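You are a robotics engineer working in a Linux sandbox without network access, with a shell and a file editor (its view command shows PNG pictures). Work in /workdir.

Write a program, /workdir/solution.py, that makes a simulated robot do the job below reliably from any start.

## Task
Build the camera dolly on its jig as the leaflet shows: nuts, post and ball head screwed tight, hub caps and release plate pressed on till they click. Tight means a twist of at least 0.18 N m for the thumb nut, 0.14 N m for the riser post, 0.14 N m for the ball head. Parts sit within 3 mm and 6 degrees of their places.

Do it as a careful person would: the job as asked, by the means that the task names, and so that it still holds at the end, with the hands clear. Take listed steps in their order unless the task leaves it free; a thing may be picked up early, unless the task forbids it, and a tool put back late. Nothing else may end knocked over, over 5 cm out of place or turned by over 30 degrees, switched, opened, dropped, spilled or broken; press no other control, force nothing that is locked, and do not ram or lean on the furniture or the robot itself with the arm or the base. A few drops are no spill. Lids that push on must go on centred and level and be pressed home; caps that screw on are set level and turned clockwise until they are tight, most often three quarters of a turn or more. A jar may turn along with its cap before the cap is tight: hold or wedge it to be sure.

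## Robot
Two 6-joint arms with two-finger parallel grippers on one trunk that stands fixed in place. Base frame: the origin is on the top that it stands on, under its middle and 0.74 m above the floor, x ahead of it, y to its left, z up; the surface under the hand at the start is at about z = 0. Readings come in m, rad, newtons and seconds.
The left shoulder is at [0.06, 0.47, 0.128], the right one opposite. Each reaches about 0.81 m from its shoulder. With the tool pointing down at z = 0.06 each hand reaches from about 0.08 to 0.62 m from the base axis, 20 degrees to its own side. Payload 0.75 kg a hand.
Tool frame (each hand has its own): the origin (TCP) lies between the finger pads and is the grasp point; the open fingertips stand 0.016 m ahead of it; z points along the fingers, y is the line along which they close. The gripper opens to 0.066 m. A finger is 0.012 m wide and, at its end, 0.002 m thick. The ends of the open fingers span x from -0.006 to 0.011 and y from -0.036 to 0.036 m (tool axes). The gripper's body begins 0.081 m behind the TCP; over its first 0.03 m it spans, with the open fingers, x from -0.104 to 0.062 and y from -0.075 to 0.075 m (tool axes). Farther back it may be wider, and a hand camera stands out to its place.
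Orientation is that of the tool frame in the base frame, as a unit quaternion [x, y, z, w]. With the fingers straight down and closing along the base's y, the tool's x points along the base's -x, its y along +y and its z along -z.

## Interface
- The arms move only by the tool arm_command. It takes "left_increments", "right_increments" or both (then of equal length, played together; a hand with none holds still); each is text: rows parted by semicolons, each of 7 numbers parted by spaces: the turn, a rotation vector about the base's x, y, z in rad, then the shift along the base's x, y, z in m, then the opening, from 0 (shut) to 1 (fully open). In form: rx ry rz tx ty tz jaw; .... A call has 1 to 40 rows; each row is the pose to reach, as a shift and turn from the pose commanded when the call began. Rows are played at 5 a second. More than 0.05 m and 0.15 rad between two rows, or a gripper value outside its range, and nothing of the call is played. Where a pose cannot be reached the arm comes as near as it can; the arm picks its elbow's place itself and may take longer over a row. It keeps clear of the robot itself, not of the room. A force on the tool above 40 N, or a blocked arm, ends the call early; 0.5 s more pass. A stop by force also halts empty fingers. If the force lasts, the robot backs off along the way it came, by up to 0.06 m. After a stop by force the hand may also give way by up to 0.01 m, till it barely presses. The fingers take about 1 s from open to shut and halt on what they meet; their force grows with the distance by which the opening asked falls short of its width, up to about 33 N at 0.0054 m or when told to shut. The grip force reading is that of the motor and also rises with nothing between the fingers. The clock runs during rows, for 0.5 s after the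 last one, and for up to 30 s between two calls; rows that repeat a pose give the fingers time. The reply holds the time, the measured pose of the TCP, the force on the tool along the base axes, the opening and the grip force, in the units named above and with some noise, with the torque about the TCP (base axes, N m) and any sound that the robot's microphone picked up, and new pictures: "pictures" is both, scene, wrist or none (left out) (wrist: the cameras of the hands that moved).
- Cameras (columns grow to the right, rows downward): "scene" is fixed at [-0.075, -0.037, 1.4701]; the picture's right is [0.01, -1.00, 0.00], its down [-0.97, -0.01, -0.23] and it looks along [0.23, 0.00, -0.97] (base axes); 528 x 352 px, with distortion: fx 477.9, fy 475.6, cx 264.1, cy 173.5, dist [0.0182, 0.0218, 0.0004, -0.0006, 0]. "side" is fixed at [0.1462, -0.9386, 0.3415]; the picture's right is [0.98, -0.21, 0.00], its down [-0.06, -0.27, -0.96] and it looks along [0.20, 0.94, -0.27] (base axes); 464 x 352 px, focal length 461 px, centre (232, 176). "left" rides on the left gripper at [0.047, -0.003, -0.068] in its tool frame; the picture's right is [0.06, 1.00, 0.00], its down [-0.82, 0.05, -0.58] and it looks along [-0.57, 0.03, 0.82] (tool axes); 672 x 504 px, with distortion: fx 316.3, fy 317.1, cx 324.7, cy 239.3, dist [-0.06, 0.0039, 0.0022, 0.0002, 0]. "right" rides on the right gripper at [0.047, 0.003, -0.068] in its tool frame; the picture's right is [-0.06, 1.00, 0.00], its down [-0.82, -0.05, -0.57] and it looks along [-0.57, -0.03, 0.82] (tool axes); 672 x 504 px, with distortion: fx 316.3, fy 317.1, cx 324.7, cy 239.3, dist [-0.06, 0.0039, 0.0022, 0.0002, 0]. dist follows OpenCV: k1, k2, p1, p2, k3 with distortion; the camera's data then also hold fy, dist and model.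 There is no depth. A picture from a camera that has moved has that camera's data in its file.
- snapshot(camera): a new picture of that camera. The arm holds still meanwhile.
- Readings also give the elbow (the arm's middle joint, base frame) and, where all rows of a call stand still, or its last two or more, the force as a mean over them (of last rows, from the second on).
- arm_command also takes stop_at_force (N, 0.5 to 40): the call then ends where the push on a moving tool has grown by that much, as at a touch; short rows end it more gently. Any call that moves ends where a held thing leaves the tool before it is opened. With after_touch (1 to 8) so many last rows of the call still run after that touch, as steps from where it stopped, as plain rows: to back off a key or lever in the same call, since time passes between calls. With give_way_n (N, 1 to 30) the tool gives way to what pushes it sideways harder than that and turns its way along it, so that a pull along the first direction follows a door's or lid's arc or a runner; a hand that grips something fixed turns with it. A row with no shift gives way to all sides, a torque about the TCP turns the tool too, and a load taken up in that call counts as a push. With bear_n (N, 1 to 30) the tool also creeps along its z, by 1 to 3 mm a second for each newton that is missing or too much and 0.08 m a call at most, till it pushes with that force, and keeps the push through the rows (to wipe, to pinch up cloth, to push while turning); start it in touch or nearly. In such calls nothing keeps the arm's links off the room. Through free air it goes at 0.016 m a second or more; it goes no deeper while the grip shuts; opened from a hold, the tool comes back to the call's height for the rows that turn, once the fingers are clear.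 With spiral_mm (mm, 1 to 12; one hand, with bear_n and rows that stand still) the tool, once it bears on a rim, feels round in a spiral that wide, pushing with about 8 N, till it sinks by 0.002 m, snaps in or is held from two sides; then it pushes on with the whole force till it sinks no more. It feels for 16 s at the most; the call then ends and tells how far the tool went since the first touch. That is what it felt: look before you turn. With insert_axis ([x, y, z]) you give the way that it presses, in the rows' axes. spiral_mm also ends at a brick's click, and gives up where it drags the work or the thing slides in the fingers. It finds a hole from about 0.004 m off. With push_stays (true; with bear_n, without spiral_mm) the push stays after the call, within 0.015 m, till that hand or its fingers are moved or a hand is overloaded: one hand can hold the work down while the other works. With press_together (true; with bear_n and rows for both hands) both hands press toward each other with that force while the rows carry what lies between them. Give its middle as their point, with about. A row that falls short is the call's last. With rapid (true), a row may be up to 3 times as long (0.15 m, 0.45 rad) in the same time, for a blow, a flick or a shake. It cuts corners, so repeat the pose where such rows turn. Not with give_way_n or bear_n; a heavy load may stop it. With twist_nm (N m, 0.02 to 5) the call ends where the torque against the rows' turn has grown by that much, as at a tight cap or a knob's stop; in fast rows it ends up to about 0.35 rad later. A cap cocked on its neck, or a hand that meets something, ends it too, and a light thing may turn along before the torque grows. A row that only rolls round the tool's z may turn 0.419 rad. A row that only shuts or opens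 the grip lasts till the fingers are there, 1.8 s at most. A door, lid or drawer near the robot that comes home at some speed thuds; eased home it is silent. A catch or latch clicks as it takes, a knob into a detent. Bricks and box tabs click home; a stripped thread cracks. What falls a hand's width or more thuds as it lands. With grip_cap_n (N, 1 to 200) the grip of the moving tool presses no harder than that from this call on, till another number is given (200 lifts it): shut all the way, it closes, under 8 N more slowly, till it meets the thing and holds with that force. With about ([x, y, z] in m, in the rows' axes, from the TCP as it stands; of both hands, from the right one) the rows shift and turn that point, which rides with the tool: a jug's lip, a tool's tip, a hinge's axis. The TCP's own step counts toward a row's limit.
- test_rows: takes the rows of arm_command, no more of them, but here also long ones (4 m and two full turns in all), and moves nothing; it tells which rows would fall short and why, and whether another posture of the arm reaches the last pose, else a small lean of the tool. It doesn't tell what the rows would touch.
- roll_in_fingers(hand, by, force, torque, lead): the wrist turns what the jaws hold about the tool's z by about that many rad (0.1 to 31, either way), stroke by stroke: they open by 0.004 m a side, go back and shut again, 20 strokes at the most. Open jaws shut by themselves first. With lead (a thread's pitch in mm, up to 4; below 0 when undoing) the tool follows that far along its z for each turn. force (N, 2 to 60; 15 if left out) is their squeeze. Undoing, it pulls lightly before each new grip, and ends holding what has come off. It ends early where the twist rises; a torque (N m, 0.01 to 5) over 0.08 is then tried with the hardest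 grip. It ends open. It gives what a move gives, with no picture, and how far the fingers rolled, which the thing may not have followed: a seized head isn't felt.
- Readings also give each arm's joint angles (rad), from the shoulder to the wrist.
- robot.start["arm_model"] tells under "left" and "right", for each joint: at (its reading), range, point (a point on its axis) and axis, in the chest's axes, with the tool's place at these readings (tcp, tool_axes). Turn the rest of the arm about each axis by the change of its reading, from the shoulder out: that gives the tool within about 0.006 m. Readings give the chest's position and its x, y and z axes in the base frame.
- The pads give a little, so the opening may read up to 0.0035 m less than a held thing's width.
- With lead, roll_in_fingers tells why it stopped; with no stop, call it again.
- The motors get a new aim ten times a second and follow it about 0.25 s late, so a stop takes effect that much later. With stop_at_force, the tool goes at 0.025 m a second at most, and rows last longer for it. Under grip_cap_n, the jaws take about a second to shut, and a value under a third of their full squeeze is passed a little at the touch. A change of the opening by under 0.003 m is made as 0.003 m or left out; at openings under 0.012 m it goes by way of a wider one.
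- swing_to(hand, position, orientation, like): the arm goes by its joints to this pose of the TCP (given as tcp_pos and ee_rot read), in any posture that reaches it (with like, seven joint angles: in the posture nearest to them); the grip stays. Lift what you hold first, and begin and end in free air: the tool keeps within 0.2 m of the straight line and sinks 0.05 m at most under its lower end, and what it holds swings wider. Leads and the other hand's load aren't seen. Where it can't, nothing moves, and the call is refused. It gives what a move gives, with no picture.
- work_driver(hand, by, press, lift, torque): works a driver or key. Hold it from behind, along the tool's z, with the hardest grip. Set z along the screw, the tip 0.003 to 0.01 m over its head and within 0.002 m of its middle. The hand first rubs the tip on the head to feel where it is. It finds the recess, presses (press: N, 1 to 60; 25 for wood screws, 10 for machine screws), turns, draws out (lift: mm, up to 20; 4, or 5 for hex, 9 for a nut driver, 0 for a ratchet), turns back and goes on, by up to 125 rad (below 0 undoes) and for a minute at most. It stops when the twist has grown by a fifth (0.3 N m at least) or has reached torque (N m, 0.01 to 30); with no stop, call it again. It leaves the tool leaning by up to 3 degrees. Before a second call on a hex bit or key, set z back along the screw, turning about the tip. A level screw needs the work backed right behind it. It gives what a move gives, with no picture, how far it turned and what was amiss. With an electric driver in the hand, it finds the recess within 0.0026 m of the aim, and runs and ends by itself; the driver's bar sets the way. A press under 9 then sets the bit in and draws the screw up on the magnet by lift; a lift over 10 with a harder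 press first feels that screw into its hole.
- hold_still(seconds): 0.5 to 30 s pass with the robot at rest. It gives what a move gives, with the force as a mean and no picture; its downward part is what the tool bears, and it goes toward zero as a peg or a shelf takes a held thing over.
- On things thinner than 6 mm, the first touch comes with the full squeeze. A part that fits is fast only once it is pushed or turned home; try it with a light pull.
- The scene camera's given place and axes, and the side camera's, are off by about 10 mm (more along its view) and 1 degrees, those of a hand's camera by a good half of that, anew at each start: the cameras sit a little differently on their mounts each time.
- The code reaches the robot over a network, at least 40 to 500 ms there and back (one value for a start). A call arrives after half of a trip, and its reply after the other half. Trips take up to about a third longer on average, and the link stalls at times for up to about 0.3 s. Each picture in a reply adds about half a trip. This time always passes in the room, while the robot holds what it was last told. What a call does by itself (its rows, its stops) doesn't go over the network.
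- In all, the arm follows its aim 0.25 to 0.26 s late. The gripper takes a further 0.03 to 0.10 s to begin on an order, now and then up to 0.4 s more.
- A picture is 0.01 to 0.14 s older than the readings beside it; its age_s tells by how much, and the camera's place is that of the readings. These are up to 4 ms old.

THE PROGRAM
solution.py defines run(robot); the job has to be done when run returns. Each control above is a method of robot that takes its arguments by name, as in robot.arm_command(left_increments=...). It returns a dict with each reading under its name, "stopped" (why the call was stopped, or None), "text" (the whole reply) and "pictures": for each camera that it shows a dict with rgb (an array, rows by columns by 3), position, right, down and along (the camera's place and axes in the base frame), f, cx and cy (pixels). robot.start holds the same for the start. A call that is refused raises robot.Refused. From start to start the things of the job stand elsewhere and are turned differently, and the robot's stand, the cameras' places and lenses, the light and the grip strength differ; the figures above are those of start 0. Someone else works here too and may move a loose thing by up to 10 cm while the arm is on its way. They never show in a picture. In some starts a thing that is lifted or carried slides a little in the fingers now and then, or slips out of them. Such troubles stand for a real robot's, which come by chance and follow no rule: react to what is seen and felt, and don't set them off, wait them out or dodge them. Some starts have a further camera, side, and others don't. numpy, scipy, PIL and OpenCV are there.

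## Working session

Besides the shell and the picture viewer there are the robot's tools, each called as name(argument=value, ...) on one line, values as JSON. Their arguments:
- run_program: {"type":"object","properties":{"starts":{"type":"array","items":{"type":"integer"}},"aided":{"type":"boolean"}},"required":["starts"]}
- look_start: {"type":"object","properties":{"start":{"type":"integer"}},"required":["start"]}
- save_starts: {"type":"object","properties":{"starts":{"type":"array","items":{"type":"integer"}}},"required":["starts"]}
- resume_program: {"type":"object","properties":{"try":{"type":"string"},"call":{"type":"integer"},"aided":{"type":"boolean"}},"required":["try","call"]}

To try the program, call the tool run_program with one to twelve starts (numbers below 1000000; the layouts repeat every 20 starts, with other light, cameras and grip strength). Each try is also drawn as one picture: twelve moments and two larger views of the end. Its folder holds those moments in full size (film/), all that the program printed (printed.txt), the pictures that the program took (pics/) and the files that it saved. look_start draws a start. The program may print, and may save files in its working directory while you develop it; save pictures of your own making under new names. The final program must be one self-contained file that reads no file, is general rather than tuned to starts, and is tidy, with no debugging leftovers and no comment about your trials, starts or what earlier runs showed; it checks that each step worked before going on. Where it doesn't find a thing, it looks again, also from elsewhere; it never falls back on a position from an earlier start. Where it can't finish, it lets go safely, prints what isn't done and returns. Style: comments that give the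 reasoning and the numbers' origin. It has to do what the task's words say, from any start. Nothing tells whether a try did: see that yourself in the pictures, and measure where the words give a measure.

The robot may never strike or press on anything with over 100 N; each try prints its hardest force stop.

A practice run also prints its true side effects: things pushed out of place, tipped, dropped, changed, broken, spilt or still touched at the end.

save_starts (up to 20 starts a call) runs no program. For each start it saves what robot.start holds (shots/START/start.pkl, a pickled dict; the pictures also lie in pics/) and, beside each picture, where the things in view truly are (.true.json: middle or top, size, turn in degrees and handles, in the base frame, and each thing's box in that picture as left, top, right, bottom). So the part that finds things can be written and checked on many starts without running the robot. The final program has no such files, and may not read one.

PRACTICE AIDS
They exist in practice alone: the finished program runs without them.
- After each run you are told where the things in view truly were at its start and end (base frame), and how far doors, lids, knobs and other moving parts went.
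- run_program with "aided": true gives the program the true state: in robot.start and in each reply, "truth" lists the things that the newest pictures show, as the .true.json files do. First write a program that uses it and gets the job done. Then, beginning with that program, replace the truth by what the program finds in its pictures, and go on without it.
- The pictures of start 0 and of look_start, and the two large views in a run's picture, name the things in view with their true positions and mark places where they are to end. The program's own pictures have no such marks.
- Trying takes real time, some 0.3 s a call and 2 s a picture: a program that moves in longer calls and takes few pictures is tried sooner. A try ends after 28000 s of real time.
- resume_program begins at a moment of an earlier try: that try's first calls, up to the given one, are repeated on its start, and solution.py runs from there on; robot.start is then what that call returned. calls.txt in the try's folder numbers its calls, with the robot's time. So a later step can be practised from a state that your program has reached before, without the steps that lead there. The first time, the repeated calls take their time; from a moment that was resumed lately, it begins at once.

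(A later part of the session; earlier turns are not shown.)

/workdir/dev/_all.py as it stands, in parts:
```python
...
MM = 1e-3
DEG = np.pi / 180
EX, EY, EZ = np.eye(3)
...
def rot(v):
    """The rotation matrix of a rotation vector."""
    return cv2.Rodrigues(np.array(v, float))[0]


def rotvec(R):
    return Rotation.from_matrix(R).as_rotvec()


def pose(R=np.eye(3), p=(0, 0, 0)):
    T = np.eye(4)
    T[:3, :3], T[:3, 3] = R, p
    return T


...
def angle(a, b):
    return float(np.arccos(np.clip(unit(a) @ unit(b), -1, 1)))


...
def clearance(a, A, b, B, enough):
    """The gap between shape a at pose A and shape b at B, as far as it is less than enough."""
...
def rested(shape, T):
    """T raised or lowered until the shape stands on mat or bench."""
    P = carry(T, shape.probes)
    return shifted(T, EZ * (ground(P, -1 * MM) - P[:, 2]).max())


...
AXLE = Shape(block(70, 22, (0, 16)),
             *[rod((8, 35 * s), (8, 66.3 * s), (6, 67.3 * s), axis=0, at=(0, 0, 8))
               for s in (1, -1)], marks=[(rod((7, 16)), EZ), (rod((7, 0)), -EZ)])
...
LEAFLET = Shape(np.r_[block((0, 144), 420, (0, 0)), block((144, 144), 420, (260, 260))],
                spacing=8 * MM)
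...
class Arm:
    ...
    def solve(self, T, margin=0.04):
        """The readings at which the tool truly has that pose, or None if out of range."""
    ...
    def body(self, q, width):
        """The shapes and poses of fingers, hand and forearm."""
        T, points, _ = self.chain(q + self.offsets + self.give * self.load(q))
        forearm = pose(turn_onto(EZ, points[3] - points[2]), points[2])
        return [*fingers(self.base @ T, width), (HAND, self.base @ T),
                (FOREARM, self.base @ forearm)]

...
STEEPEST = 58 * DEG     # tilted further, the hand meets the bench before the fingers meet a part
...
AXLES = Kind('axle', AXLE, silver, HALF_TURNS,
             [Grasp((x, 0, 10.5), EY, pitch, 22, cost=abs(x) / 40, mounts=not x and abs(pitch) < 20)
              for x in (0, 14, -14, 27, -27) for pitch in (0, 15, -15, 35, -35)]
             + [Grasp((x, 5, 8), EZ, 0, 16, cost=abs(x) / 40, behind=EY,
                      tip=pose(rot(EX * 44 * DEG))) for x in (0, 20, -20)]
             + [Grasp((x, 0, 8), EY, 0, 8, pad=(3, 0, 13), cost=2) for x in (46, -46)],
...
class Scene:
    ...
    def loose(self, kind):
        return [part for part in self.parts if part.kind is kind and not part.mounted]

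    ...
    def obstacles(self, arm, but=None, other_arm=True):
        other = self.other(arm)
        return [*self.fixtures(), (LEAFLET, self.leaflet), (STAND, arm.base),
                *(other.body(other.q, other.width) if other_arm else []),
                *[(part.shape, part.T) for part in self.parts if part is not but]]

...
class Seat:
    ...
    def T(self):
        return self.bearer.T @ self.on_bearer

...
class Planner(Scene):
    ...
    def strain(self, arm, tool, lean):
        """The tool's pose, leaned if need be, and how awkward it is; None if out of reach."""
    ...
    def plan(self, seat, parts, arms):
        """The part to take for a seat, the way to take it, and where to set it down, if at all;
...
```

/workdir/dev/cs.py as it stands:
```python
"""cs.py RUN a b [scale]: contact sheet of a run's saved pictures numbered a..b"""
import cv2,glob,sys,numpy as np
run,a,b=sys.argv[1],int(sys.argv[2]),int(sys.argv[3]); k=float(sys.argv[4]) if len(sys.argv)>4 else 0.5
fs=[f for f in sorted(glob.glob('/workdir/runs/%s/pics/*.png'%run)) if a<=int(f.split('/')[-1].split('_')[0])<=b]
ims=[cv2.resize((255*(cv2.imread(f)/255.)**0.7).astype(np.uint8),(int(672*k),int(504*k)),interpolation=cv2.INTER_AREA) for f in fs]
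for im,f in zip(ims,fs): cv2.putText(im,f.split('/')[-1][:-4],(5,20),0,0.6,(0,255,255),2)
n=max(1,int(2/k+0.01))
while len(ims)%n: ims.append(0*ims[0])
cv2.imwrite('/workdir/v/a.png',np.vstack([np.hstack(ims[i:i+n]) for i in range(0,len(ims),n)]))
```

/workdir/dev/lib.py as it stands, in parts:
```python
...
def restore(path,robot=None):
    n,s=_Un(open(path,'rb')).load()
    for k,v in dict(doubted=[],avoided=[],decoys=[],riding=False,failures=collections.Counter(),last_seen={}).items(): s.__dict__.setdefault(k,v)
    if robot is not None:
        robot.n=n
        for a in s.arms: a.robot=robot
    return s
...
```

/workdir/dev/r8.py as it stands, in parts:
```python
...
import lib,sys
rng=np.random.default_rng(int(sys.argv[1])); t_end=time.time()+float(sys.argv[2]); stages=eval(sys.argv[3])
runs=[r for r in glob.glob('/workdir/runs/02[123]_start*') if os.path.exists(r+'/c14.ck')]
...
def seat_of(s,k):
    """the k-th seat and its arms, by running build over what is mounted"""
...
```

run_program(starts=[79,66,84,85,86,87,88,89,90,91,92,93], aided=false)

```text
start 79: the program ran to its end; ended at 1096 s after 532 calls; force stops 0; side effects: none; picture: runs/027_start79/film.png
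truly, at the start (base frame, m): dolly axle middle [0.419, -0.108, 0.019], turned 23.0 degrees; skate wheel middle [0.32, 0.175, 0.037], turned 0.0 degrees; skate wheel middle [0.32, -0.125, 0.037], turned 0.0 degrees; dolly axle middle [0.499, -0.23, 0.011], turned -168.0 degrees; skate wheel middle [0.32, 0.245, 0.037], turned 0.0 degrees; skate wheel middle [0.32, -0.195, 0.037], turned 0.0 degrees; thumb nut middle [0.174, 0.272, 0.018], turned -143.0 degrees; hub cap middle [0.235, 0.175, 0.019], turned 19.0 degrees; hub cap middle [0.235, -0.125, 0.019], turned 19.0 degrees; thumb nut middle [0.429, -0.389, 0.009], turned 129.0 degrees; hub cap middle [0.235, 0.245, 0.019], turned 19.0 degrees; hub cap middle [0.235, -0.195, 0.019], turned 19.0 degrees; riser post middle [0.349, 0.423, 0.023], turned -111.0 degrees; ball head middle [0.387, -0.246, 0.031], turned 119.0 degrees; release plate middle [0.167, -0.288, 0.018], turned 49.0 degrees; dolly deck middle [0.315, 0.025, 0.051], turned -90.0 degrees
truly, at the end (base frame, m): dolly axle middle [0.247, 0.027, 0.05], turned 89.0 degrees; skate wheel middle [0.384, 0.073, 0.049], turned -1.0 degrees; skate wheel middle [0.383, -0.02, 0.05], turned 179.0 degrees; dolly axle middle [0.383, 0.026, 0.05], turned -91.0 degrees; skate wheel middle [0.247, 0.073, 0.049], turned 179.0 degrees; skate wheel middle [0.246, -0.019, 0.05], turned -1.0 degrees; thumb nut middle [0.383, 0.025, 0.065], turned -17.0 degrees; hub cap middle [0.248, 0.093, 0.05], turned 0.0 degrees; hub cap middle [0.382, -0.041, 0.05], turned 178.0 degrees; thumb nut middle [0.247, 0.026, 0.065], turned -119.0 degrees; hub cap middle [0.384, 0.092, 0.05], turned 2.0 degrees; hub cap middle [0.246, -0.04, 0.05], turned 0.0 degrees; riser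 post middle [0.315, 0.026, 0.067], turned 116.0 degrees; ball head middle [0.315, 0.026, 0.11], turned -104.0 degrees; release plate middle [0.315, 0.026, 0.142], turned -104.0 degrees; red plug middle [0.311, 0.495, 0.007], turned -2.0 degrees

start 66: the program ran to its end; ended at 1122 s after 543 calls; force stops 0; side effects: none; picture: runs/027_start66/film.png
truly, at the start (base frame, m): dolly axle middle [0.438, 0.244, 0.019], turned -56.0 degrees; skate wheel middle [0.32, 0.175, 0.037], turned 0.0 degrees; skate wheel middle [0.32, -0.125, 0.037], turned 0.0 degrees; dolly axle middle [0.387, -0.236, 0.019], turned 0.0 degrees; skate wheel middle [0.32, 0.245, 0.037], turned 0.0 degrees; skate wheel middle [0.32, -0.195, 0.037], turned 0.0 degrees; thumb nut middle [0.346, 0.391, 0.018], turned 111.0 degrees; hub cap middle [0.235, 0.175, 0.019], turned 19.0 degrees; hub cap middle [0.235, -0.125, 0.019], turned 19.0 degrees; thumb nut middle [0.356, -0.313, 0.018], turned -71.0 degrees; hub cap middle [0.235, 0.245, 0.019], turned 19.0 degrees; hub cap middle [0.235, -0.195, 0.019], turned 19.0 degrees; riser post middle [0.448, 0.376, 0.024], turned 130.0 degrees; ball head middle [0.446, -0.316, 0.028], turned 101.0 degrees; release plate middle [0.252, -0.247, 0.018], turned 152.0 degrees; dolly deck middle [0.315, 0.025, 0.051], turned -90.0 degrees
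truly, at the end (base frame, m): dolly axle middle [0.382, 0.026, 0.05], turned -90.0 degrees; skate wheel middle [0.382, 0.072, 0.049], turned 0.0 degrees; skate wheel middle [0.382, -0.02, 0.05], turned 180.0 degrees; dolly axle middle [0.247, 0.026, 0.05], turned 90.0 degrees; skate wheel middle [0.247, 0.072, 0.049], turned -180.0 degrees; skate wheel middle [0.247, -0.02, 0.05], turned 0.0 degrees; thumb nut middle [0.383, 0.025, 0.065], turned -174.0 degrees; hub cap middle [0.382, 0.092, 0.05], turned 178.0 degrees; hub cap middle [0.247, -0.041, 0.05], turned 177.0 degrees; thumb nut middle [0.247, 0.026, 0.065], turned 112.0 degrees; hub cap middle [0.247, 0.092, 0.05], turned 179.0 degrees; hub cap middle [0.382, -0.041, 0.05], turned 0.0 degrees; riser post middle [0.315, 0.026, 0.067], turned 151.0 degrees; ball head middle [0.315, 0.026, 0.11], turned -90.0 degrees; release plate middle [0.315, 0.026, 0.142], turned -90.0 degrees; white plug middle [0.319, -0.455, 0.006], turned -179.0 degrees
axle: the axle is not where it was
ball head: the left arm was stopped: stopped in row 4 (left hand): the held thing left the tool; the commanded pose is now the measured one

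start 84: the program ran to its end; ended at 1201 s after 524 calls; force stops 0; side effects: none; picture: runs/027_start84/film.png
truly, at the start (base frame, m): dolly axle middle [0.423, 0.09, 0.019], turned 60.0 degrees; skate wheel middle [0.32, 0.125, 0.037], turned 0.0 degrees; skate wheel middle [0.32, -0.175, 0.037], turned 0.0 degrees; dolly axle middle [0.415, -0.215, 0.019], turned -90.0 degrees; skate wheel middle [0.32, 0.195, 0.037], turned 0.0 degrees; skate wheel middle [0.32, -0.245, 0.037], turned 0.0 degrees; thumb nut middle [0.251, 0.325, 0.018], turned 38.0 degrees; hub cap middle [0.235, 0.125, 0.019], turned 19.0 degrees; hub cap middle [0.235, -0.175, 0.019], turned 19.0 degrees; thumb nut middle [0.292, -0.308, 0.018], turned 103.0 degrees; hub cap middle [0.235, 0.195, 0.019], turned 19.0 degrees; hub cap middle [0.235, -0.245, 0.019], turned 19.0 degrees; riser post middle [0.185, 0.181, 0.024], turned 5.0 degrees; ball head middle [0.487, -0.293, 0.024], turned -126.0 degrees; release plate middle [0.19, -0.398, 0.018], turned -104.0 degrees; dolly deck middle [0.315, -0.025, 0.051], turned -90.0 degrees
truly, at the end (base frame, m): dolly axle middle [0.248, -0.023, 0.05], turned 89.0 degrees; skate wheel middle [0.384, 0.021, 0.049], turned -1.0 degrees; skate wheel middle [0.382, -0.073, 0.05], turned 179.0 degrees; dolly axle middle [0.383, -0.027, 0.05], turned -91.0 degrees; skate wheel middle [0.249, 0.023, 0.049], turned 179.0 degrees; skate wheel middle [0.247, -0.069, 0.05], turned -1.0 degrees; thumb nut middle [0.247, -0.024, 0.065], turned 143.0 degrees; hub cap middle [0.385, 0.04, 0.05], turned 178.0 degrees; hub cap middle [0.382, -0.093, 0.05], turned 165.0 degrees; thumb nut middle [0.383, -0.026, 0.065],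 turned -110.0 degrees; hub cap middle [0.249, 0.043, 0.05], turned 1.0 degrees; hub cap middle [0.246, -0.09, 0.05], turned 165.0 degrees; riser post middle [0.315, -0.025, 0.067], turned 109.0 degrees; ball head middle [0.315, -0.025, 0.11], turned -90.0 degrees; release plate middle [0.315, -0.025, 0.142], turned 90.0 degrees; white plug middle [0.319, -0.505, 0.006], turned -179.0 degrees

start 85: the program ran to its end; ended at 1224 s after 562 calls; force stops 0; side effects: none; picture: runs/027_start85/film.png
truly, at the start (base frame, m): dolly axle middle [0.441, 0.087, 0.019], turned 87.0 degrees; skate wheel middle [0.32, 0.075, 0.037], turned 0.0 degrees; skate wheel middle [0.32, -0.225, 0.037], turned 0.0 degrees; dolly axle middle [0.391, -0.336, 0.019], turned 109.0 degrees; skate wheel middle [0.32, 0.145, 0.037], turned 0.0 degrees; skate wheel middle [0.32, -0.295, 0.037], turned 0.0 degrees; thumb nut middle [0.154, 0.073, 0.007], turned -152.0 degrees; hub cap middle [0.235, 0.075, 0.019], turned 19.0 degrees; hub cap middle [0.235, -0.225, 0.019], turned 19.0 degrees; thumb nut middle [0.473, -0.472, 0.009], turned 123.0 degrees; hub cap middle [0.235, 0.145, 0.019], turned 19.0 degrees; hub cap middle [0.235, -0.295, 0.019], turned 19.0 degrees; riser post middle [0.325, 0.213, 0.024], turned -39.0 degrees; ball head middle [0.484, -0.332, 0.02], turned 17.0 degrees; release plate middle [0.181, -0.151, 0.018], turned 93.0 degrees; dolly deck middle [0.315, -0.075, 0.051], turned -90.0 degrees
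truly, at the end (base frame, m): dolly axle middle [0.247, -0.074, 0.05], turned 90.0 degrees; skate wheel middle [0.247, -0.028, 0.049], turned 0.0 degrees; skate wheel middle [0.382, -0.121, 0.05], turned 179.0 degrees; dolly axle middle [0.383, -0.075, 0.05], turned 89.0 degrees; skate wheel middle [0.383, -0.029, 0.05], turned -1.0 degrees; skate wheel middle [0.247, -0.12, 0.05], turned 0.0 degrees; thumb nut middle [0.383, -0.076, 0.065], turned 16.0 degrees; hub cap middle [0.383, -0.009, 0.05], turned 177.0 degrees; hub cap middle [0.247, -0.141, 0.05], turned 0.0 degrees; thumb nut middle [0.247, -0.075, 0.065], turned -45.0 degrees; hub cap middle [0.247, -0.008, 0.05], turned 173.0 degrees; hub cap middle [0.382, -0.142, 0.05], turned 4.0 degrees; riser post middle [0.315, -0.075, 0.067], turned -31.0 degrees; ball head middle [0.315, -0.075, 0.11], turned -90.0 degrees; release plate middle [0.315, -0.075, 0.142], turned 90.0 degrees; white plug middle [0.319, -0.555, 0.006], turned -179.0 degrees
hub cap: the hub cap is not where it was
riser post: the riser post is not where it was
riser post: the riser post is not where it was
riser post: the riser post is not where it was
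riser post: the riser post is not where it was

start 86: the program ran to its end; ended at 1337 s after 547 calls; force stops 0; side effects: none; picture: runs/027_start86/film.png
truly, at the start (base frame, m): dolly axle middle [0.438, 0.244, 0.019], turned -56.0 degrees; skate wheel middle [0.32, 0.175, 0.037], turned 0.0 degrees; skate wheel middle [0.32, -0.125, 0.037], turned 0.0 degrees; dolly axle middle [0.387, -0.236, 0.019], turned 0.0 degrees; skate wheel middle [0.32, 0.245, 0.037], turned 0.0 degrees; skate wheel middle [0.32, -0.195, 0.037], turned 0.0 degrees; thumb nut middle [0.346, 0.391, 0.018], turned 111.0 degrees; hub cap middle [0.235, 0.175, 0.019], turned 19.0 degrees; hub cap middle [0.235, -0.125, 0.019], turned 19.0 degrees; thumb nut middle [0.356, -0.313, 0.018], turned -72.0 degrees; hub cap middle [0.235, 0.245, 0.019], turned 19.0 degrees; hub cap middle [0.235, -0.195, 0.019], turned 19.0 degrees; riser post middle [0.448, 0.376, 0.024], turned 130.0 degrees; ball head middle [0.446, -0.316, 0.028], turned 101.0 degrees; release plate middle [0.252, -0.247, 0.018], turned 152.0 degrees; dolly deck middle [0.315, 0.025, 0.051], turned -90.0 degrees
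truly, at the end (base frame, m): dolly axle middle [0.383, 0.025, 0.05], turned -90.0 degrees; skate wheel middle [0.383, 0.071, 0.049], turned 0.0 degrees; skate wheel middle [0.382, -0.021, 0.05], turned 180.0 degrees; dolly axle middle [0.247, 0.025, 0.05], turned 90.0 degrees; skate wheel middle [0.247, 0.072, 0.05], turned 180.0 degrees; skate wheel middle [0.246, -0.021, 0.05], turned 180.0 degrees; thumb nut middle [0.383, 0.025, 0.065], turned -165.0 degrees; hub cap middle [0.247, 0.092, 0.05], turned 6.0 degrees; hub cap middle [0.246, -0.041, 0.05], turned 3.0 degrees; thumb nut middle [0.247, 0.026, 0.065], turned 108.0 degrees; hub cap middle [0.383, 0.092, 0.05], turned 0.0 degrees; hub cap middle [0.382, -0.041, 0.05], turned 1.0 degrees; riser post middle [0.315, 0.025, 0.067], turned -179.0 degrees; ball head middle [0.315, 0.025, 0.11], turned -89.0 degrees; release plate middle [0.315, 0.025, 0.142], turned -89.0 degrees; white plug middle [0.319, -0.455, 0.006], turned -179.0 degrees

start 87: the program ran to its end; ended at 890 s after 163 calls; force stops 0; side effects: none; picture: runs/027_start87/film.png
truly, at the start (base frame, m): dolly axle middle [0.445, 0.175, 0.019], turned 125.0 degrees; skate wheel middle [0.32, 0.225, 0.037], turned 0.0 degrees; skate wheel middle [0.32, -0.075, 0.037], turned 0.0 degrees; dolly axle middle [0.415, -0.115, 0.019], turned -90.0 degrees; skate wheel middle [0.32, 0.295, 0.037], turned 0.0 degrees; skate wheel middle [0.32, -0.145, 0.037], turned 0.0 degrees; thumb nut middle [0.231, 0.335, 0.018], turned -102.0 degrees; hub cap middle [0.235, 0.225, 0.019], turned 19.0 degrees; hub cap middle [0.235, -0.075, 0.019], turned 19.0 degrees; thumb nut middle [0.289, -0.302, 0.018], turned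 -117.0 degrees; hub cap middle [0.235, 0.295, 0.019], turned 19.0 degrees; hub cap middle [0.235, -0.145, 0.019], turned 19.0 degrees; riser post middle [0.369, 0.439, 0.024], turned 135.0 degrees; ball head middle [0.47, -0.267, 0.028], turned 18.0 degrees; release plate middle [0.15, -0.164, 0.013], turned -58.0 degrees; dolly deck middle [0.315, 0.075, 0.051], turned -90.0 degrees
truly, at the end (base frame, m): dolly axle middle [0.488, 0.192, 0.011], turned 86.0 degrees; skate wheel middle [0.32, 0.225, 0.037], turned 0.0 degrees; skate wheel middle [0.32, -0.075, 0.037], turned 0.0 degrees; dolly axle middle [0.383, 0.076, 0.05], turned -90.0 degrees; skate wheel middle [0.32, 0.295, 0.037], turned 0.0 degrees; skate wheel middle [0.32, -0.145, 0.037], turned 0.0 degrees; thumb nut middle [0.231, 0.335, 0.018], turned -102.0 degrees; hub cap middle [0.235, 0.225, 0.019], turned 19.0 degrees; hub cap middle [0.235, -0.075, 0.019], turned 19.0 degrees; thumb nut middle [0.289, -0.302, 0.018], turned -117.0 degrees; hub cap middle [0.235, 0.295, 0.019], turned 19.0 degrees; hub cap middle [0.235, -0.145, 0.019], turned 19.0 degrees; riser post middle [0.366, 0.439, 0.024], turned 178.0 degrees; ball head middle [0.47, -0.267, 0.028], turned 18.0 degrees; release plate middle [0.15, -0.164, 0.013], turned -58.0 degrees; red plug middle [0.311, 0.545, 0.007], turned -2.0 degrees
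axle: the left arm was stopped: stopped in row 5 (left hand): the held thing left the tool; the commanded pose is now the measured one
axle: there is no way to take the axle to its place
axle: there is no way to take the axle to its place
axle: there is no way to take the axle to its place
axle: there is no way to take the axle to its place
axle: no axle is to be seen
axle: there is no way to take the axle to its place
axle: there is no way to take the axle to its place
axle: there is no way to take the axle to its place
axle: there is no way to take the axle to its place
axle: no axle is to be seen
axle: there is no way to take the axle to its place
axle: there is no way to take the axle to its place
axle: there is no way to take the axle to its place
Stopped, as the axle could not be put on. Not mounted: 1 x axle, 2 x thumb nut, 4 x wheel, 4 x hub cap, 1 x riser post, 1 x ball head, 1 x release plate

start 88: the program ran to its end; ended at 1258 s after 564 calls; force stops 0; side effects: none; picture: runs/027_start88/film.png
truly, at the start (base frame, m): dolly axle middle [0.384, 0.155, 0.019], turned -83.0 degrees; skate wheel middle [0.32, 0.075, 0.037], turned 0.0 degrees; skate wheel middle [0.32, -0.225, 0.037], turned 0.0 degrees; dolly axle middle [0.497, -0.322, 0.011], turned -13.0 degrees; skate wheel middle [0.32, 0.145, 0.037], turned 0.0 degrees; skate wheel middle [0.32, -0.295, 0.037], turned 0.0 degrees; thumb nut middle [0.432, 0.268, 0.018], turned -73.0 degrees; hub cap middle [0.235, 0.075, 0.019], turned 19.0 degrees; hub cap middle [0.235, -0.225, 0.019], turned 19.0 degrees; thumb nut middle [0.3, -0.402, 0.018], turned -38.0 degrees; hub cap middle [0.235, 0.145, 0.019], turned 19.0 degrees; hub cap middle [0.235, -0.295, 0.019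], turned 19.0 degrees; riser post middle [0.239, 0.254, 0.024], turned -27.0 degrees; ball head middle [0.394, -0.413, 0.031], turned -112.0 degrees; release plate middle [0.243, -0.355, 0.018], turned -109.0 degrees; dolly deck middle [0.315, -0.075, 0.051], turned -90.0 degrees
truly, at the end (base frame, m): dolly axle middle [0.247, -0.076, 0.05], turned -90.0 degrees; skate wheel middle [0.247, -0.029, 0.049], turned 180.0 degrees; skate wheel middle [0.382, -0.122, 0.05], turned 0.0 degrees; dolly axle middle [0.382, -0.076, 0.05], turned 90.0 degrees; skate wheel middle [0.382, -0.03, 0.05], turned 0.0 degrees; skate wheel middle [0.246, -0.122, 0.05], turned 0.0 degrees; thumb nut middle [0.246, -0.075, 0.065], turned 29.0 degrees; hub cap middle [0.247, -0.009, 0.05], turned 175.0 degrees; hub cap middle [0.246, -0.142, 0.05], turned 0.0 degrees; thumb nut middle [0.382, -0.076, 0.065], turned 123.0 degrees; hub cap middle [0.382, -0.01, 0.05], turned 179.0 degrees; hub cap middle [0.382, -0.143, 0.05], turned 174.0 degrees; riser post middle [0.314, -0.076, 0.067], turned -41.0 degrees; ball head middle [0.314, -0.076, 0.11], turned -91.0 degrees; release plate middle [0.314, -0.076, 0.142], turned -91.0 degrees; white plug middle [0.319, -0.555, 0.006], turned -179.0 degrees
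release plate: the right arm was stopped: stopped in row 17 (right hand): the held thing left the tool; the commanded pose is now the measured one
release plate: no release plate is to be seen
release plate: a straight move is out of reach

start 89: the program ran to its end; ended at 1250 s after 532 calls; force stops 1, the hardest at 40 N; side effects: none; picture: runs/027_start89/film.png
truly, at the start (base frame, m): dolly axle middle [0.487, 0.32, 0.019], turned -125.0 degrees; skate wheel middle [0.37, 0.225, 0.037], turned 0.0 degrees; skate wheel middle [0.37, -0.075, 0.037], turned 0.0 degrees; dolly axle middle [0.44, -0.189, 0.019], turned 173.0 degrees; skate wheel middle [0.37, 0.295, 0.037], turned 0.0 degrees; skate wheel middle [0.37, -0.145, 0.037], turned 0.0 degrees; thumb nut middle [0.399, 0.427, 0.018], turned 143.0 degrees; hub cap middle [0.285, 0.225, 0.019], turned 19.0 degrees; hub cap middle [0.285, -0.075, 0.019], turned 19.0 degrees; thumb nut middle [0.397, -0.309, 0.018], turned 56.0 degrees; hub cap middle [0.285, 0.295, 0.019], turned 19.0 degrees; hub cap middle [0.285, -0.145, 0.019], turned 19.0 degrees; riser post middle [0.27, 0.356, 0.024], turned 147.0 degrees; ball head middle [0.491, -0.275, 0.031], turned 113.0 degrees; release plate middle [0.191, -0.055, 0.007], turned -156.0 degrees; dolly deck middle [0.365, 0.075, 0.051], turned -90.0 degrees
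truly, at the end (base frame, m): dolly axle middle [0.433, 0.075, 0.05], turned 90.0 degrees; skate wheel middle [0.433, 0.121, 0.05], turned 0.0 degrees; skate wheel middle [0.297, 0.028, 0.049], turned 179.0 degrees; dolly axle middle [0.297, 0.076, 0.05], turned -91.0 degrees; skate wheel middle [0.298, 0.122, 0.049], turned 179.0 degrees; skate wheel middle [0.433, 0.029, 0.05], turned 0.0 degrees; thumb nut middle [0.433, 0.075, 0.065], turned -118.0 degrees; hub cap middle [0.433, 0.141, 0.05], turned 0.0 degrees; hub cap middle [0.297, 0.009, 0.05], turned 3.0 degrees; thumb nut middle [0.297, 0.076, 0.065], turned -85.0 degrees; hub cap middle [0.298, 0.142, 0.05], turned 170.0 degrees; hub cap middle [0.433, 0.008, 0.05], turned 3.0 degrees; riser post middle [0.365, 0.076, 0.067], turned -163.0 degrees; ball head middle [0.365, 0.076, 0.11], turned -89.0 degrees; release plate middle [0.365, 0.076, 0.142], turned -90.0 degrees; red plug middle [0.361, 0.545, 0.007], turned -2.0 degrees
thumb nut: the thumb nut is not where it was

start 90: the program ran to its end; ended at 1240 s after 548 calls; force stops 0; side effects: none; picture: runs/027_start90/film.png
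truly, at the start (base frame, m): dolly axle middle [0.307, 0.104, 0.019], turned 160.0 degrees; skate wheel middle [0.32, 0.175, 0.037], turned 0.0 degrees; skate wheel middle [0.32, -0.125, 0.037], turned 0.0 degrees; dolly axle middle [0.423, -0.26, 0.019], turned 179.0 degrees; skate wheel middle [0.32, 0.245, 0.037], turned 0.0 degrees; skate wheel middle [0.32, -0.195, 0.037], turned 0.0 degrees; thumb nut middle [0.436, 0.417, 0.018], turned -142.0 degrees; hub cap middle [0.235, 0.175, 0.019], turned 19.0 degrees; hub cap middle [0.235, -0.125, 0.019], turned 19.0 degrees; thumb nut middle [0.342, -0.408, 0.007], turned -5.0 degrees; hub cap middle [0.235, 0.245, 0.019], turned 19.0 degrees; hub cap middle [0.235, -0.195, 0.019], turned 19.0 degrees; riser post middle [0.31, 0.415, 0.024], turned -132.0 degrees; ball head middle [0.446, -0.35, 0.031], turned 39.0 degrees; release plate middle [0.166, -0.271, 0.017], turned 124.0 degrees; dolly deck middle [0.315, 0.025, 0.051], turned -90.0 degrees
truly, at the end (base frame, m): dolly axle middle [0.383, 0.026, 0.05], turned 91.0 degrees; skate wheel middle [0.383, 0.072, 0.049], turned 1.0 degrees; skate wheel middle [0.384, -0.02, 0.05], turned -179.0 degrees; dolly axle middle [0.247, 0.026, 0.05], turned -91.0 degrees; skate wheel middle [0.248, 0.072, 0.049], turned 179.0 degrees; skate wheel middle [0.247, -0.02, 0.05], turned -1.0 degrees; thumb nut middle [0.383, 0.025, 0.065], turned -63.0 degrees; hub cap middle [0.248, 0.092, 0.05], turned 1.0 degrees; hub cap middle [0.246, -0.041, 0.05], turned 1.0 degrees; thumb nut middle [0.247, 0.026, 0.065], turned 51.0 degrees; hub cap middle [0.383, 0.092, 0.05], turned 166.0 degrees; hub cap middle [0.384, -0.041, 0.05], turned 162.0 degrees; riser post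 middle [0.315, 0.026, 0.067], turned 147.0 degrees; ball head middle [0.315, 0.026, 0.11], turned -89.0 degrees; release plate middle [0.315, 0.026, 0.142], turned 91.0 degrees; white plug middle [0.319, -0.455, 0.006], turned -179.0 degrees
thumb nut: the thumb nut is not where it was
hub cap: the hub cap is not where it was

start 91: the program ran to its end; ended at 1203 s after 587 calls; force stops 0; side effects: none; picture: runs/027_start91/film.png
truly, at the start (base frame, m): dolly axle middle [0.41, 0.191, 0.019], turned 66.0 degrees; skate wheel middle [0.32, 0.225, 0.037], turned 0.0 degrees; skate wheel middle [0.32, -0.075, 0.037], turned 0.0 degrees; dolly axle middle [0.497, -0.273, 0.011], turned 126.0 degrees; skate wheel middle [0.32, 0.295, 0.037], turned 0.0 degrees; skate wheel middle [0.32, -0.145, 0.037], turned 0.0 degrees; thumb nut middle [0.162, 0.285, 0.012], turned -137.0 degrees; hub cap middle [0.235, 0.225, 0.019], turned 19.0 degrees; hub cap middle [0.235, -0.075, 0.019], turned 19.0 degrees; thumb nut middle [0.346, -0.241, 0.018], turned -70.0 degrees; hub cap middle [0.235, 0.295, 0.019], turned 19.0 degrees; hub cap middle [0.235, -0.145, 0.019], turned 19.0 degrees; riser post middle [0.499, 0.381, 0.013], turned -6.0 degrees; ball head middle [0.402, -0.144, 0.031], turned 8.0 degrees; release plate middle [0.166, -0.285, 0.017], turned 61.0 degrees; dolly deck middle [0.315, 0.075, 0.051], turned -90.0 degrees
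truly, at the end (base frame, m): dolly axle middle [0.383, 0.075, 0.05], turned 90.0 degrees; skate wheel middle [0.383, 0.121, 0.05], turned 0.0 degrees; skate wheel middle [0.247, 0.03, 0.05], turned 0.0 degrees; dolly axle middle [0.247, 0.076, 0.05], turned -90.0 degrees; skate wheel middle [0.247, 0.122, 0.049], turned 180.0 degrees; skate wheel middle [0.383, 0.029, 0.05], turned 0.0 degrees; thumb nut middle [0.247, 0.076, 0.065], turned -88.0 degrees; hub cap middle [0.247, 0.143, 0.05], turned 2.0 degrees; hub cap middle [0.383, 0.009, 0.05], turned 179.0 degrees; thumb nut middle [0.383, 0.075, 0.065], turned 71.0 degrees; hub cap middle [0.383, 0.142, 0.05], turned 178.0 degrees; hub cap middle [0.247, 0.01, 0.05], turned 173.0 degrees; riser post middle [0.315, 0.076, 0.067], turned 83.0 degrees; ball head middle [0.315, 0.076, 0.11], turned 88.0 degrees; release plate middle [0.315, 0.076, 0.142], turned -92.0 degrees; white plug middle [0.319, -0.405, 0.006], turned -179.0 degrees
ball head: the right arm was stopped: stopped in row 4 (right hand): the held thing left the tool; the commanded pose is now the measured one
ball head: the right arm was stopped: stopped in row 5 (right hand): the held thing left the tool; the commanded pose is now the measured one

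start 92: the program ran to its end; ended at 1354 s after 570 calls; force stops 0; side effects: none; picture: runs/027_start92/film.png
truly, at the start (base frame, m): dolly axle middle [0.478, 0.254, 0.019], turned -14.0 degrees; skate wheel middle [0.37, 0.175, 0.037], turned 0.0 degrees; skate wheel middle [0.37, -0.125, 0.037], turned 0.0 degrees; dolly axle middle [0.465, -0.165, 0.019], turned -90.0 degrees; skate wheel middle [0.37, 0.245, 0.037], turned 0.0 degrees; skate wheel middle [0.37, -0.195, 0.037], turned 0.0 degrees; thumb nut middle [0.29, 0.389, 0.018], turned 123.0 degrees; hub cap middle [0.285, 0.175, 0.019], turned 19.0 degrees; hub cap middle [0.285, -0.125, 0.019], turned 19.0 degrees; thumb nut middle [0.396, -0.317, 0.018], turned -55.0 degrees; hub cap middle [0.285, 0.245, 0.019], turned 19.0 degrees; hub cap middle [0.285, -0.195, 0.019], turned 19.0 degrees; riser post middle [0.366, 0.37, 0.024], turned -17.0 degrees; ball head middle [0.54, -0.249, 0.02], turned 37.0 degrees; release plate middle [0.204, -0.223, 0.014], turned -54.0 degrees; dolly deck middle [0.365, 0.025, 0.051], turned -90.0 degrees
truly, at the end (base frame, m): dolly axle middle [0.433, 0.025, 0.05], turned -90.0 degrees; skate wheel middle [0.433, 0.071, 0.05], turned 0.0 degrees; skate wheel middle [0.433, -0.021, 0.05], turned -180.0 degrees; dolly axle middle [0.297, 0.026, 0.05], turned -90.0 degrees; skate wheel middle [0.297, 0.072, 0.049], turned 180.0 degrees; skate wheel middle [0.296, -0.02, 0.05], turned 0.0 degrees; thumb nut middle [0.432, 0.026, 0.065], turned -147.0 degrees; hub cap middle [0.297, 0.092, 0.05], turned 4.0 degrees; hub cap middle [0.433, -0.042, 0.05], turned 1.0 degrees; thumb nut middle [0.296, 0.026, 0.065], turned 121.0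 degrees; hub cap middle [0.433, 0.091, 0.05], turned 179.0 degrees; hub cap middle [0.296, -0.041, 0.05], turned 178.0 degrees; riser post middle [0.364, 0.026, 0.067], turned 178.0 degrees; ball head middle [0.364, 0.026, 0.11], turned -90.0 degrees; release plate middle [0.364, 0.026, 0.142], turned -90.0 degrees; red plug middle [0.361, 0.495, 0.007], turned -2.0 degrees
riser post: the riser post is not where it was

start 93: the program ran to its end; ended at 1284 s after 569 calls; force stops 0; side effects: none; picture: runs/027_start93/film.png
truly, at the start (base frame, m): dolly axle middle [0.435, 0.064, 0.019], turned -179.0 degrees; skate wheel middle [0.37, 0.125, 0.037], turned 0.0 degrees; skate wheel middle [0.37, -0.175, 0.037], turned 0.0 degrees; dolly axle middle [0.465, -0.241, 0.019], turned 139.0 degrees; skate wheel middle [0.37, 0.195, 0.037], turned 0.0 degrees; skate wheel middle [0.37, -0.245, 0.037], turned 0.0 degrees; thumb nut middle [0.272, 0.262, 0.018], turned 10.0 degrees; hub cap middle [0.285, 0.125, 0.019], turned 19.0 degrees; hub cap middle [0.285, -0.175, 0.019], turned 19.0 degrees; thumb nut middle [0.339, -0.316, 0.018], turned 112.0 degrees; hub cap middle [0.285, 0.195, 0.019], turned 19.0 degrees; hub cap middle [0.285, -0.245, 0.019], turned 19.0 degrees; riser post middle [0.506, 0.285, 0.024], turned -95.0 degrees; ball head middle [0.54, -0.378, 0.02], turned 92.0 degrees; release plate middle [0.331, -0.38, 0.018], turned -13.0 degrees; dolly deck middle [0.365, -0.025, 0.051], turned -90.0 degrees
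truly, at the end (base frame, m): dolly axle middle [0.297, -0.026, 0.05], turned 90.0 degrees; skate wheel middle [0.432, 0.02, 0.049], turned 0.0 degrees; skate wheel middle [0.432, -0.072, 0.05], turned 180.0 degrees; dolly axle middle [0.432, -0.026, 0.05], turned -90.0 degrees; skate wheel middle [0.297, 0.02, 0.05], turned 180.0 degrees; skate wheel middle [0.297, -0.072, 0.05], turned 0.0 degrees; thumb nut middle [0.297, -0.026, 0.065], turned 128.0 degrees; hub cap middle [0.432, 0.041, 0.05], turned 179.0 degrees; hub cap middle [0.297, -0.093, 0.05], turned 176.0 degrees; thumb nut middle [0.433, -0.026, 0.065], turned -179.0 degrees; hub cap middle [0.297, 0.04, 0.05], turned 2.0 degrees; hub cap middle [0.432, -0.092, 0.05], turned 1.0 degrees; riser post middle [0.365, -0.026, 0.067], turned -66.0 degrees; ball head middle [0.365, -0.026, 0.11], turned -91.0 degrees; release plate middle [0.365, -0.026, 0.142], turned -91.0 degrees; white plug middle [0.369, -0.505, 0.006], turned -179.0 degrees
axle: the axle is not where it was
```

```bash
cd /workdir/runs/027_start87; ls pics | grep png | head -48 | tr '\n' ' '; echo; sed -n 20,62p calls.txt | tr '\n' ';'; cd /workdir/dev; python3 cs.py 027_start87 44 58 0.5
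```

```text
000_left.png 000_right.png 000_scene.png 000_side.png 005_left.png 007_left.png 008_left.png 010_left.png 011_left.png 013_left.png 017_right.png 018_right.png 019_right.png 021_right.png 022_right.png 024_right.png 028_left.png 036_left.png 040_left.png 041_left.png 043_left.png 044_left.png 047_right.png 053_right.png 066_right.png 069_left.png 070_left.png 071_left.png 073_left.png 074_left.png 076_left.png 077_left.png 078_left.png 079_left.png 081_left.png 082_left.png 083_left.png 085_left.png 086_left.png 088_left.png 089_left.png 092_left.png 093_left.png 094_left.png 095_left.png 096_left.png 098_left.png 100_right.png 
20 118.7 s arm_command;21 120.0 s arm_command;22 121.7 s arm_command;23 122.9 s swing_to;24 124.7 s arm_command;25 127.2 s arm_command;26 128.5 s swing_to;27 130.2 s arm_command;28 132.1 s arm_command;29 136.6 s arm_command;30 141.5 s arm_command;31 145.5 s arm_command;32 150.7 s arm_command;33 154.4 s arm_command;34 155.8 s swing_to;35 158.3 s arm_command;36 160.0 s arm_command;37 162.0 s arm_command;38 165.7 s arm_command;39 167.2 s swing_to;40 169.3 s arm_command;41 170.8 s arm_command;42 172.4 s arm_command;43 173.5 s swing_to;44 175.0 s arm_command;45 176.6 s arm_command;46 177.9 s arm_command;47 179.7 s arm_command;48 180.8 s swing_to;49 183.3 s arm_command;50 193.2 s arm_command;51 196.5 s arm_command;52 202.5 s arm_command;53 208.4 s arm_command;54 213.7 s arm_command;55 223.8 s arm_command;56 226.6 s arm_command;57 232.4 s arm_command;58 235.4 s arm_command;59 247.5 s arm_command;60 252.2 s arm_command;61 257.5 s arm_command;62 261.8 s arm_command;
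```

View /workdir/runs/027_start87/film.png

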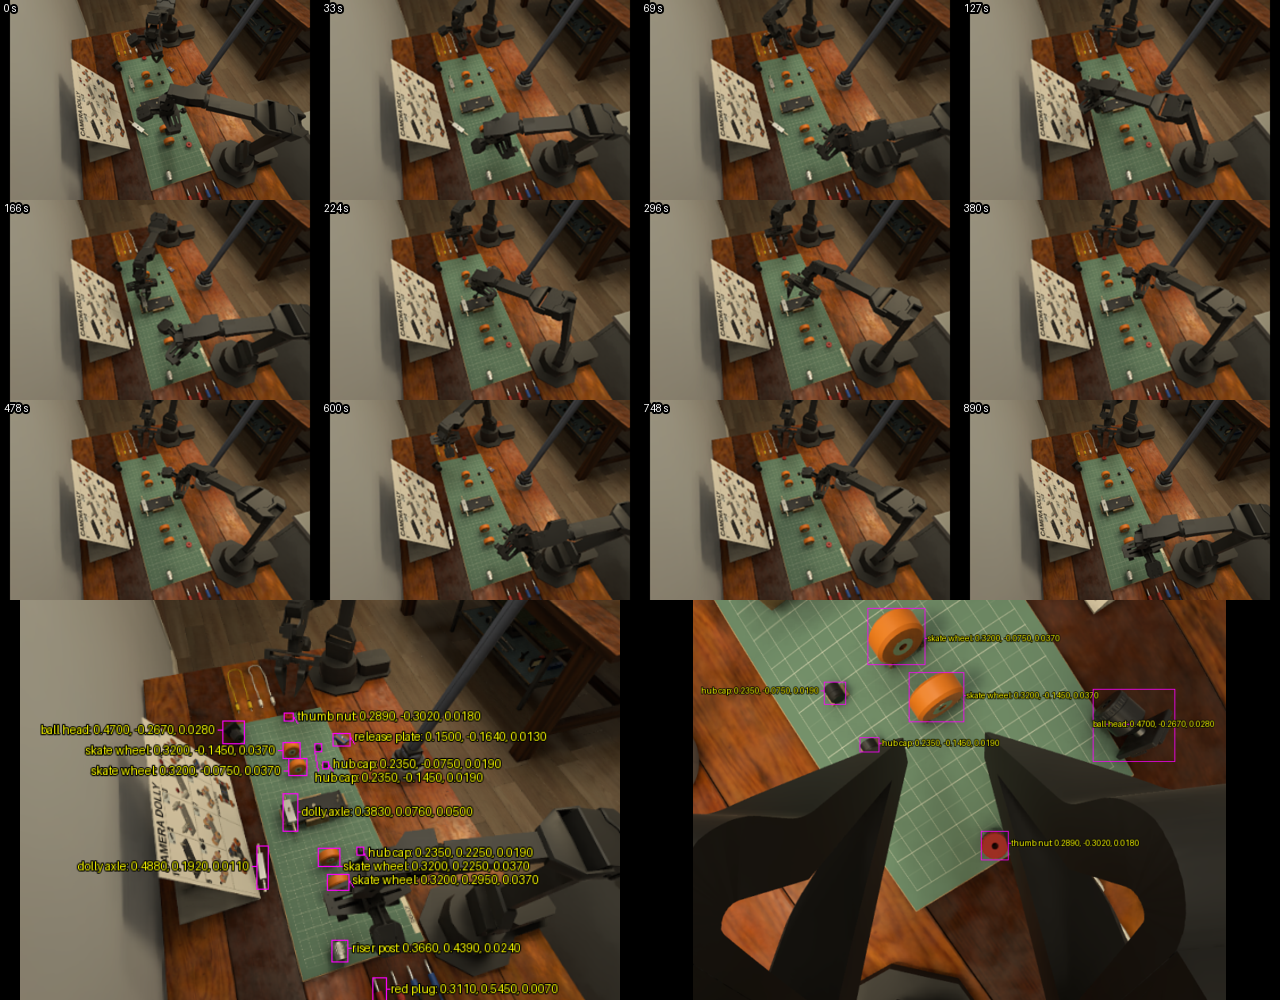

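View /workdir/v/a.png

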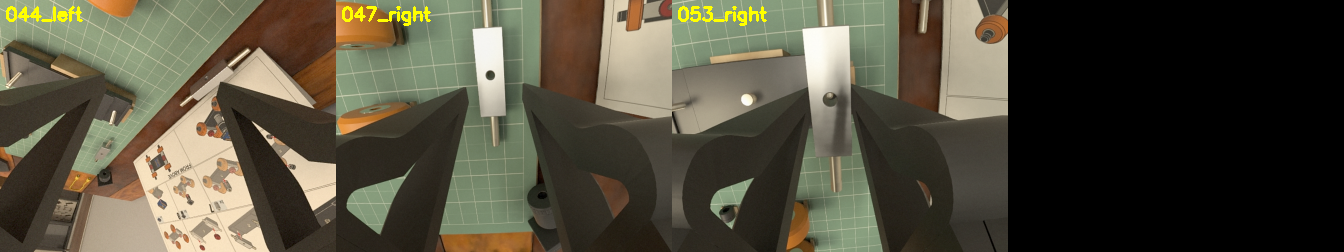

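```bash
cd /workdir/dev; cat > r11.py <<'EOF'
exec(open('r8.py').read().split('tally=')[0].replace('sys.argv[1]','"0"').replace('sys.argv[2]','"0"').replace('sys.argv[3]','"0"'))
lib.trace=lambda *a: print(*a)
f=[f for f in sorted(glob.glob('/workdir/runs/02*_start*/c01.ck')) if int(f.split('start')[1].split('/')[0])%20==7][-1]; print(f)
s=restore(f); seat,arms=seat_of(s,1); part=s.loose(AXLES)[0]; print('leaflet',s.leaflet[:2,3],rotvec(s.leaflet[:3,:3])/DEG)
R=rot(EZ*86*DEG)@rot(EX*90*DEG); part.T=rested(AXLE,pose(R,np.array([173,117,11])*MM-R@AXLE.middle))
names={id(v):k for k,v in vars(lib).items() if isinstance(v,Shape)}
print('gap to leaflet',clearance(AXLE,part.T,LEAFLET,s.leaflet,0.05))
a=s.arms[0]; things=s.obstacles(a,part,False)
for g in AXLES.grasps:
    for turn in AXLES.turns:
        tool=part.T@turn@g.T
        if angle(tool[:3,2],-EZ)<STEEPEST and abs(tool[2,1])<0.6:
            r=s.strain(a,tool,4*DEG)
            if r:
                movers=a.body(a.solve(r[0]),g.width+4*MM)
                print(AXLES.grasps.index(g),min((round(clearance(sh,Tm,*th,0.03)*1e3,1),names.get(id(sh),'finger'),names.get(id(th[0]),'?')) for sh,Tm in movers for th in things))
t=time.process_time(); print(s.plan(seat,[part],arms) is not None,time.process_time()-t)
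EOF
timeout 300 python3 r11.py; cd ../runs/027_start79; ls pics | grep png | tail -14 | tr '\n' ' '; echo; sed -n 462,532p calls.txt | awk '{printf "%s %s %s; ", $1,$2,substr($4,1,3)}'; echo; cd ../027_start85;  ls pics | grep png | tail -50 | tr '\n' ' '
```

```text
/workdir/runs/020_start7/c01.ck
leaflet [ 0.20 -0.02] [0.00 0.00 1.00]
gap to leaflet 0.009565323064189026
25 (np.float64(-0.5), 'HAND', 'LEAFLET')
25 (np.float64(-1.1), 'HAND', 'LEAFLET')
26 (np.float64(-2.0), 'HAND', 'LEAFLET')
26 (np.float64(0.4), 'HAND', 'LEAFLET')
27 (np.float64(1.0), 'HAND', 'LEAFLET')
27 (np.float64(-2.6), 'HAND', 'LEAFLET')
False 5.971530664
478_left.png 480_right.png 486_right.png 493_right.png 495_left.png 501_left.png 544_left.png 547_right.png 554_right.png 559_right.png 562_left.png 567_left.png 571_left.png 580_left.png 
462 955.1 arm; 463 955.9 swi; 464 957.1 arm; 465 960.1 arm; 466 961.8 arm; 467 963.2 arm; 468 964.0 arm; 469 967.0 arm; 470 968.4 arm; 471 969.2 swi; 472 970.8 arm; 473 973.8 arm; 474 975.6 arm; 475 977.1 arm; 476 977.9 arm; 477 980.9 arm; 478 982.3 arm; 479 983.1 swi; 480 984.7 arm; 481 987.7 arm; 482 989.5 arm; 483 990.9 arm; 484 991.7 arm; 485 993.5 arm; 486 994.3 arm; 487 999.2 arm; 488 1000.0 swi; 489 1001.3 arm; 490 1002.1 arm; 491 1002.9 arm; 492 1003.7 arm; 493 1004.5 arm; 494 1005.9 arm; 495 1006.7 swi; 496 1008.7 arm; 497 1013.8 arm; 498 1022.5 arm; 499 1025.8 arm; 500 1027.2 swi; 501 1029.2 arm; 502 1030.2 arm; 503 1031.7 arm; 504 1032.5 swi; 505 1034.1 arm; 506 1043.3 arm; 507 1044.5 arm; 508 1045.3 swi; 509 1047.5 arm; 510 1049.0 arm; 511 1051.2 arm; 512 1055.7 arm; 513 1061.8 arm; 514 1062.8 swi; 515 1064.8 arm; 516 1066.2 arm; 517 1067.9 arm; 518 1072.0 arm; 519 1073.7 swi; 520 1075.5 arm; 521 1076.9 arm; 522 1079.1 arm; 523 1080.8 swi; 524 1083.7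 arm; 525 1084.9 arm; 526 1086.1 arm; 527 1087.3 arm; 528 1088.5 arm; 529 1089.8 arm; 530 1090.6 swi; 531 1092.6 arm; 532 1096.4 arm; 
368_left.png 383_left.png 385_right.png 386_right.png 387_right.png 388_right.png 389_right.png 390_right.png 396_right.png 409_right.png 411_left.png 414_right.png 415_right.png 417_left.png 418_left.png 419_left.png 421_right.png 422_right.png 425_left.png 426_left.png 427_left.png 429_right.png 430_right.png 432_left.png 433_left.png 434_left.png 437_right.png 438_right.png 442_left.png 443_left.png 444_left.png 450_left.png 456_left.png 458_left.png 467_left.png 474_left.png 476_right.png 484_right.png 525_right.png 526_right.png 527_right.png 533_right.png 539_right.png 540_right.png 545_right.png 595_right.png 596_right.png 601_right.png 605_right.png 612_right.png 
```

```bash
cd /workdir; ls; ls dev | head -100; cmp solution.py dev/sol_027.py && echo same; wc -l src/*; ls runs | tail -20
```

```text
dev
pics
runs
shots
solution.py
src
src_015
src_016
src_019
src_020
src_021
src_022
src_023
src_025
src_026
src_027
start0
v
F.pkl
__pycache__
_all.py
c1.py
c2.py
c3.py
c4.py
c5.py
cam.py
cl.py
cs.py
d1.py
d2.py
e1.py
e2.py
e21.py
e22.py
e23.py
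e24.py
e25.py
e3.py
e4.py
e5.py
ed.py
f1.py
f2.py
final.py
fr.py
fr2.py
fr3.py
fr4.py
g1.py
g2.py
g3.py
g4.py
g5.py
grid.py
k1.py
k2.py
k3.py
k4.py
k5.py
kin.py
l1.py
lib.py
m1.py
m2.py
m3.py
m4.py
m5.py
mk.py
n1.py
n2.py
n3.py
n4.py
n5.py
n6.py
n7.py
os.sh
p1.py
p2.py
p3.py
p6.py
p7.py
p8.py
pv.py
q1.py
q2.py
r1.py
r10.py
r11.py
r2.py
r3.py
r4.py
r5.py
r6.py
r7.py
r8.py
r9.py
rec.py
rp.py
rt.py
sc.py
shape0.py
sim.py
sol_025.py
sol_026.py
sol_027.py
spd.py
stub.py
t1.py
t2.py
t21.py
t22.py
t23.py
t24.py
t25.py
t26.py
t27.py
t3.py
same
    97 src/a_head.py
   186 src/b_view.py
   157 src/c_shape.py
   162 src/d_fit.py
   372 src/e_arm.py
   122 src/f_kind.py
   438 src/g_scene.py
   214 src/h_plan.py
   648 src/i_build.py
  2396 total
026_start76
026_start77
026_start78
026_start79
026_start80
026_start81
026_start82
026_start83
027_start66
027_start79
027_start84
027_start85
027_start86
027_start87
027_start88
027_start89
027_start90
027_start91
027_start92
027_start93
```

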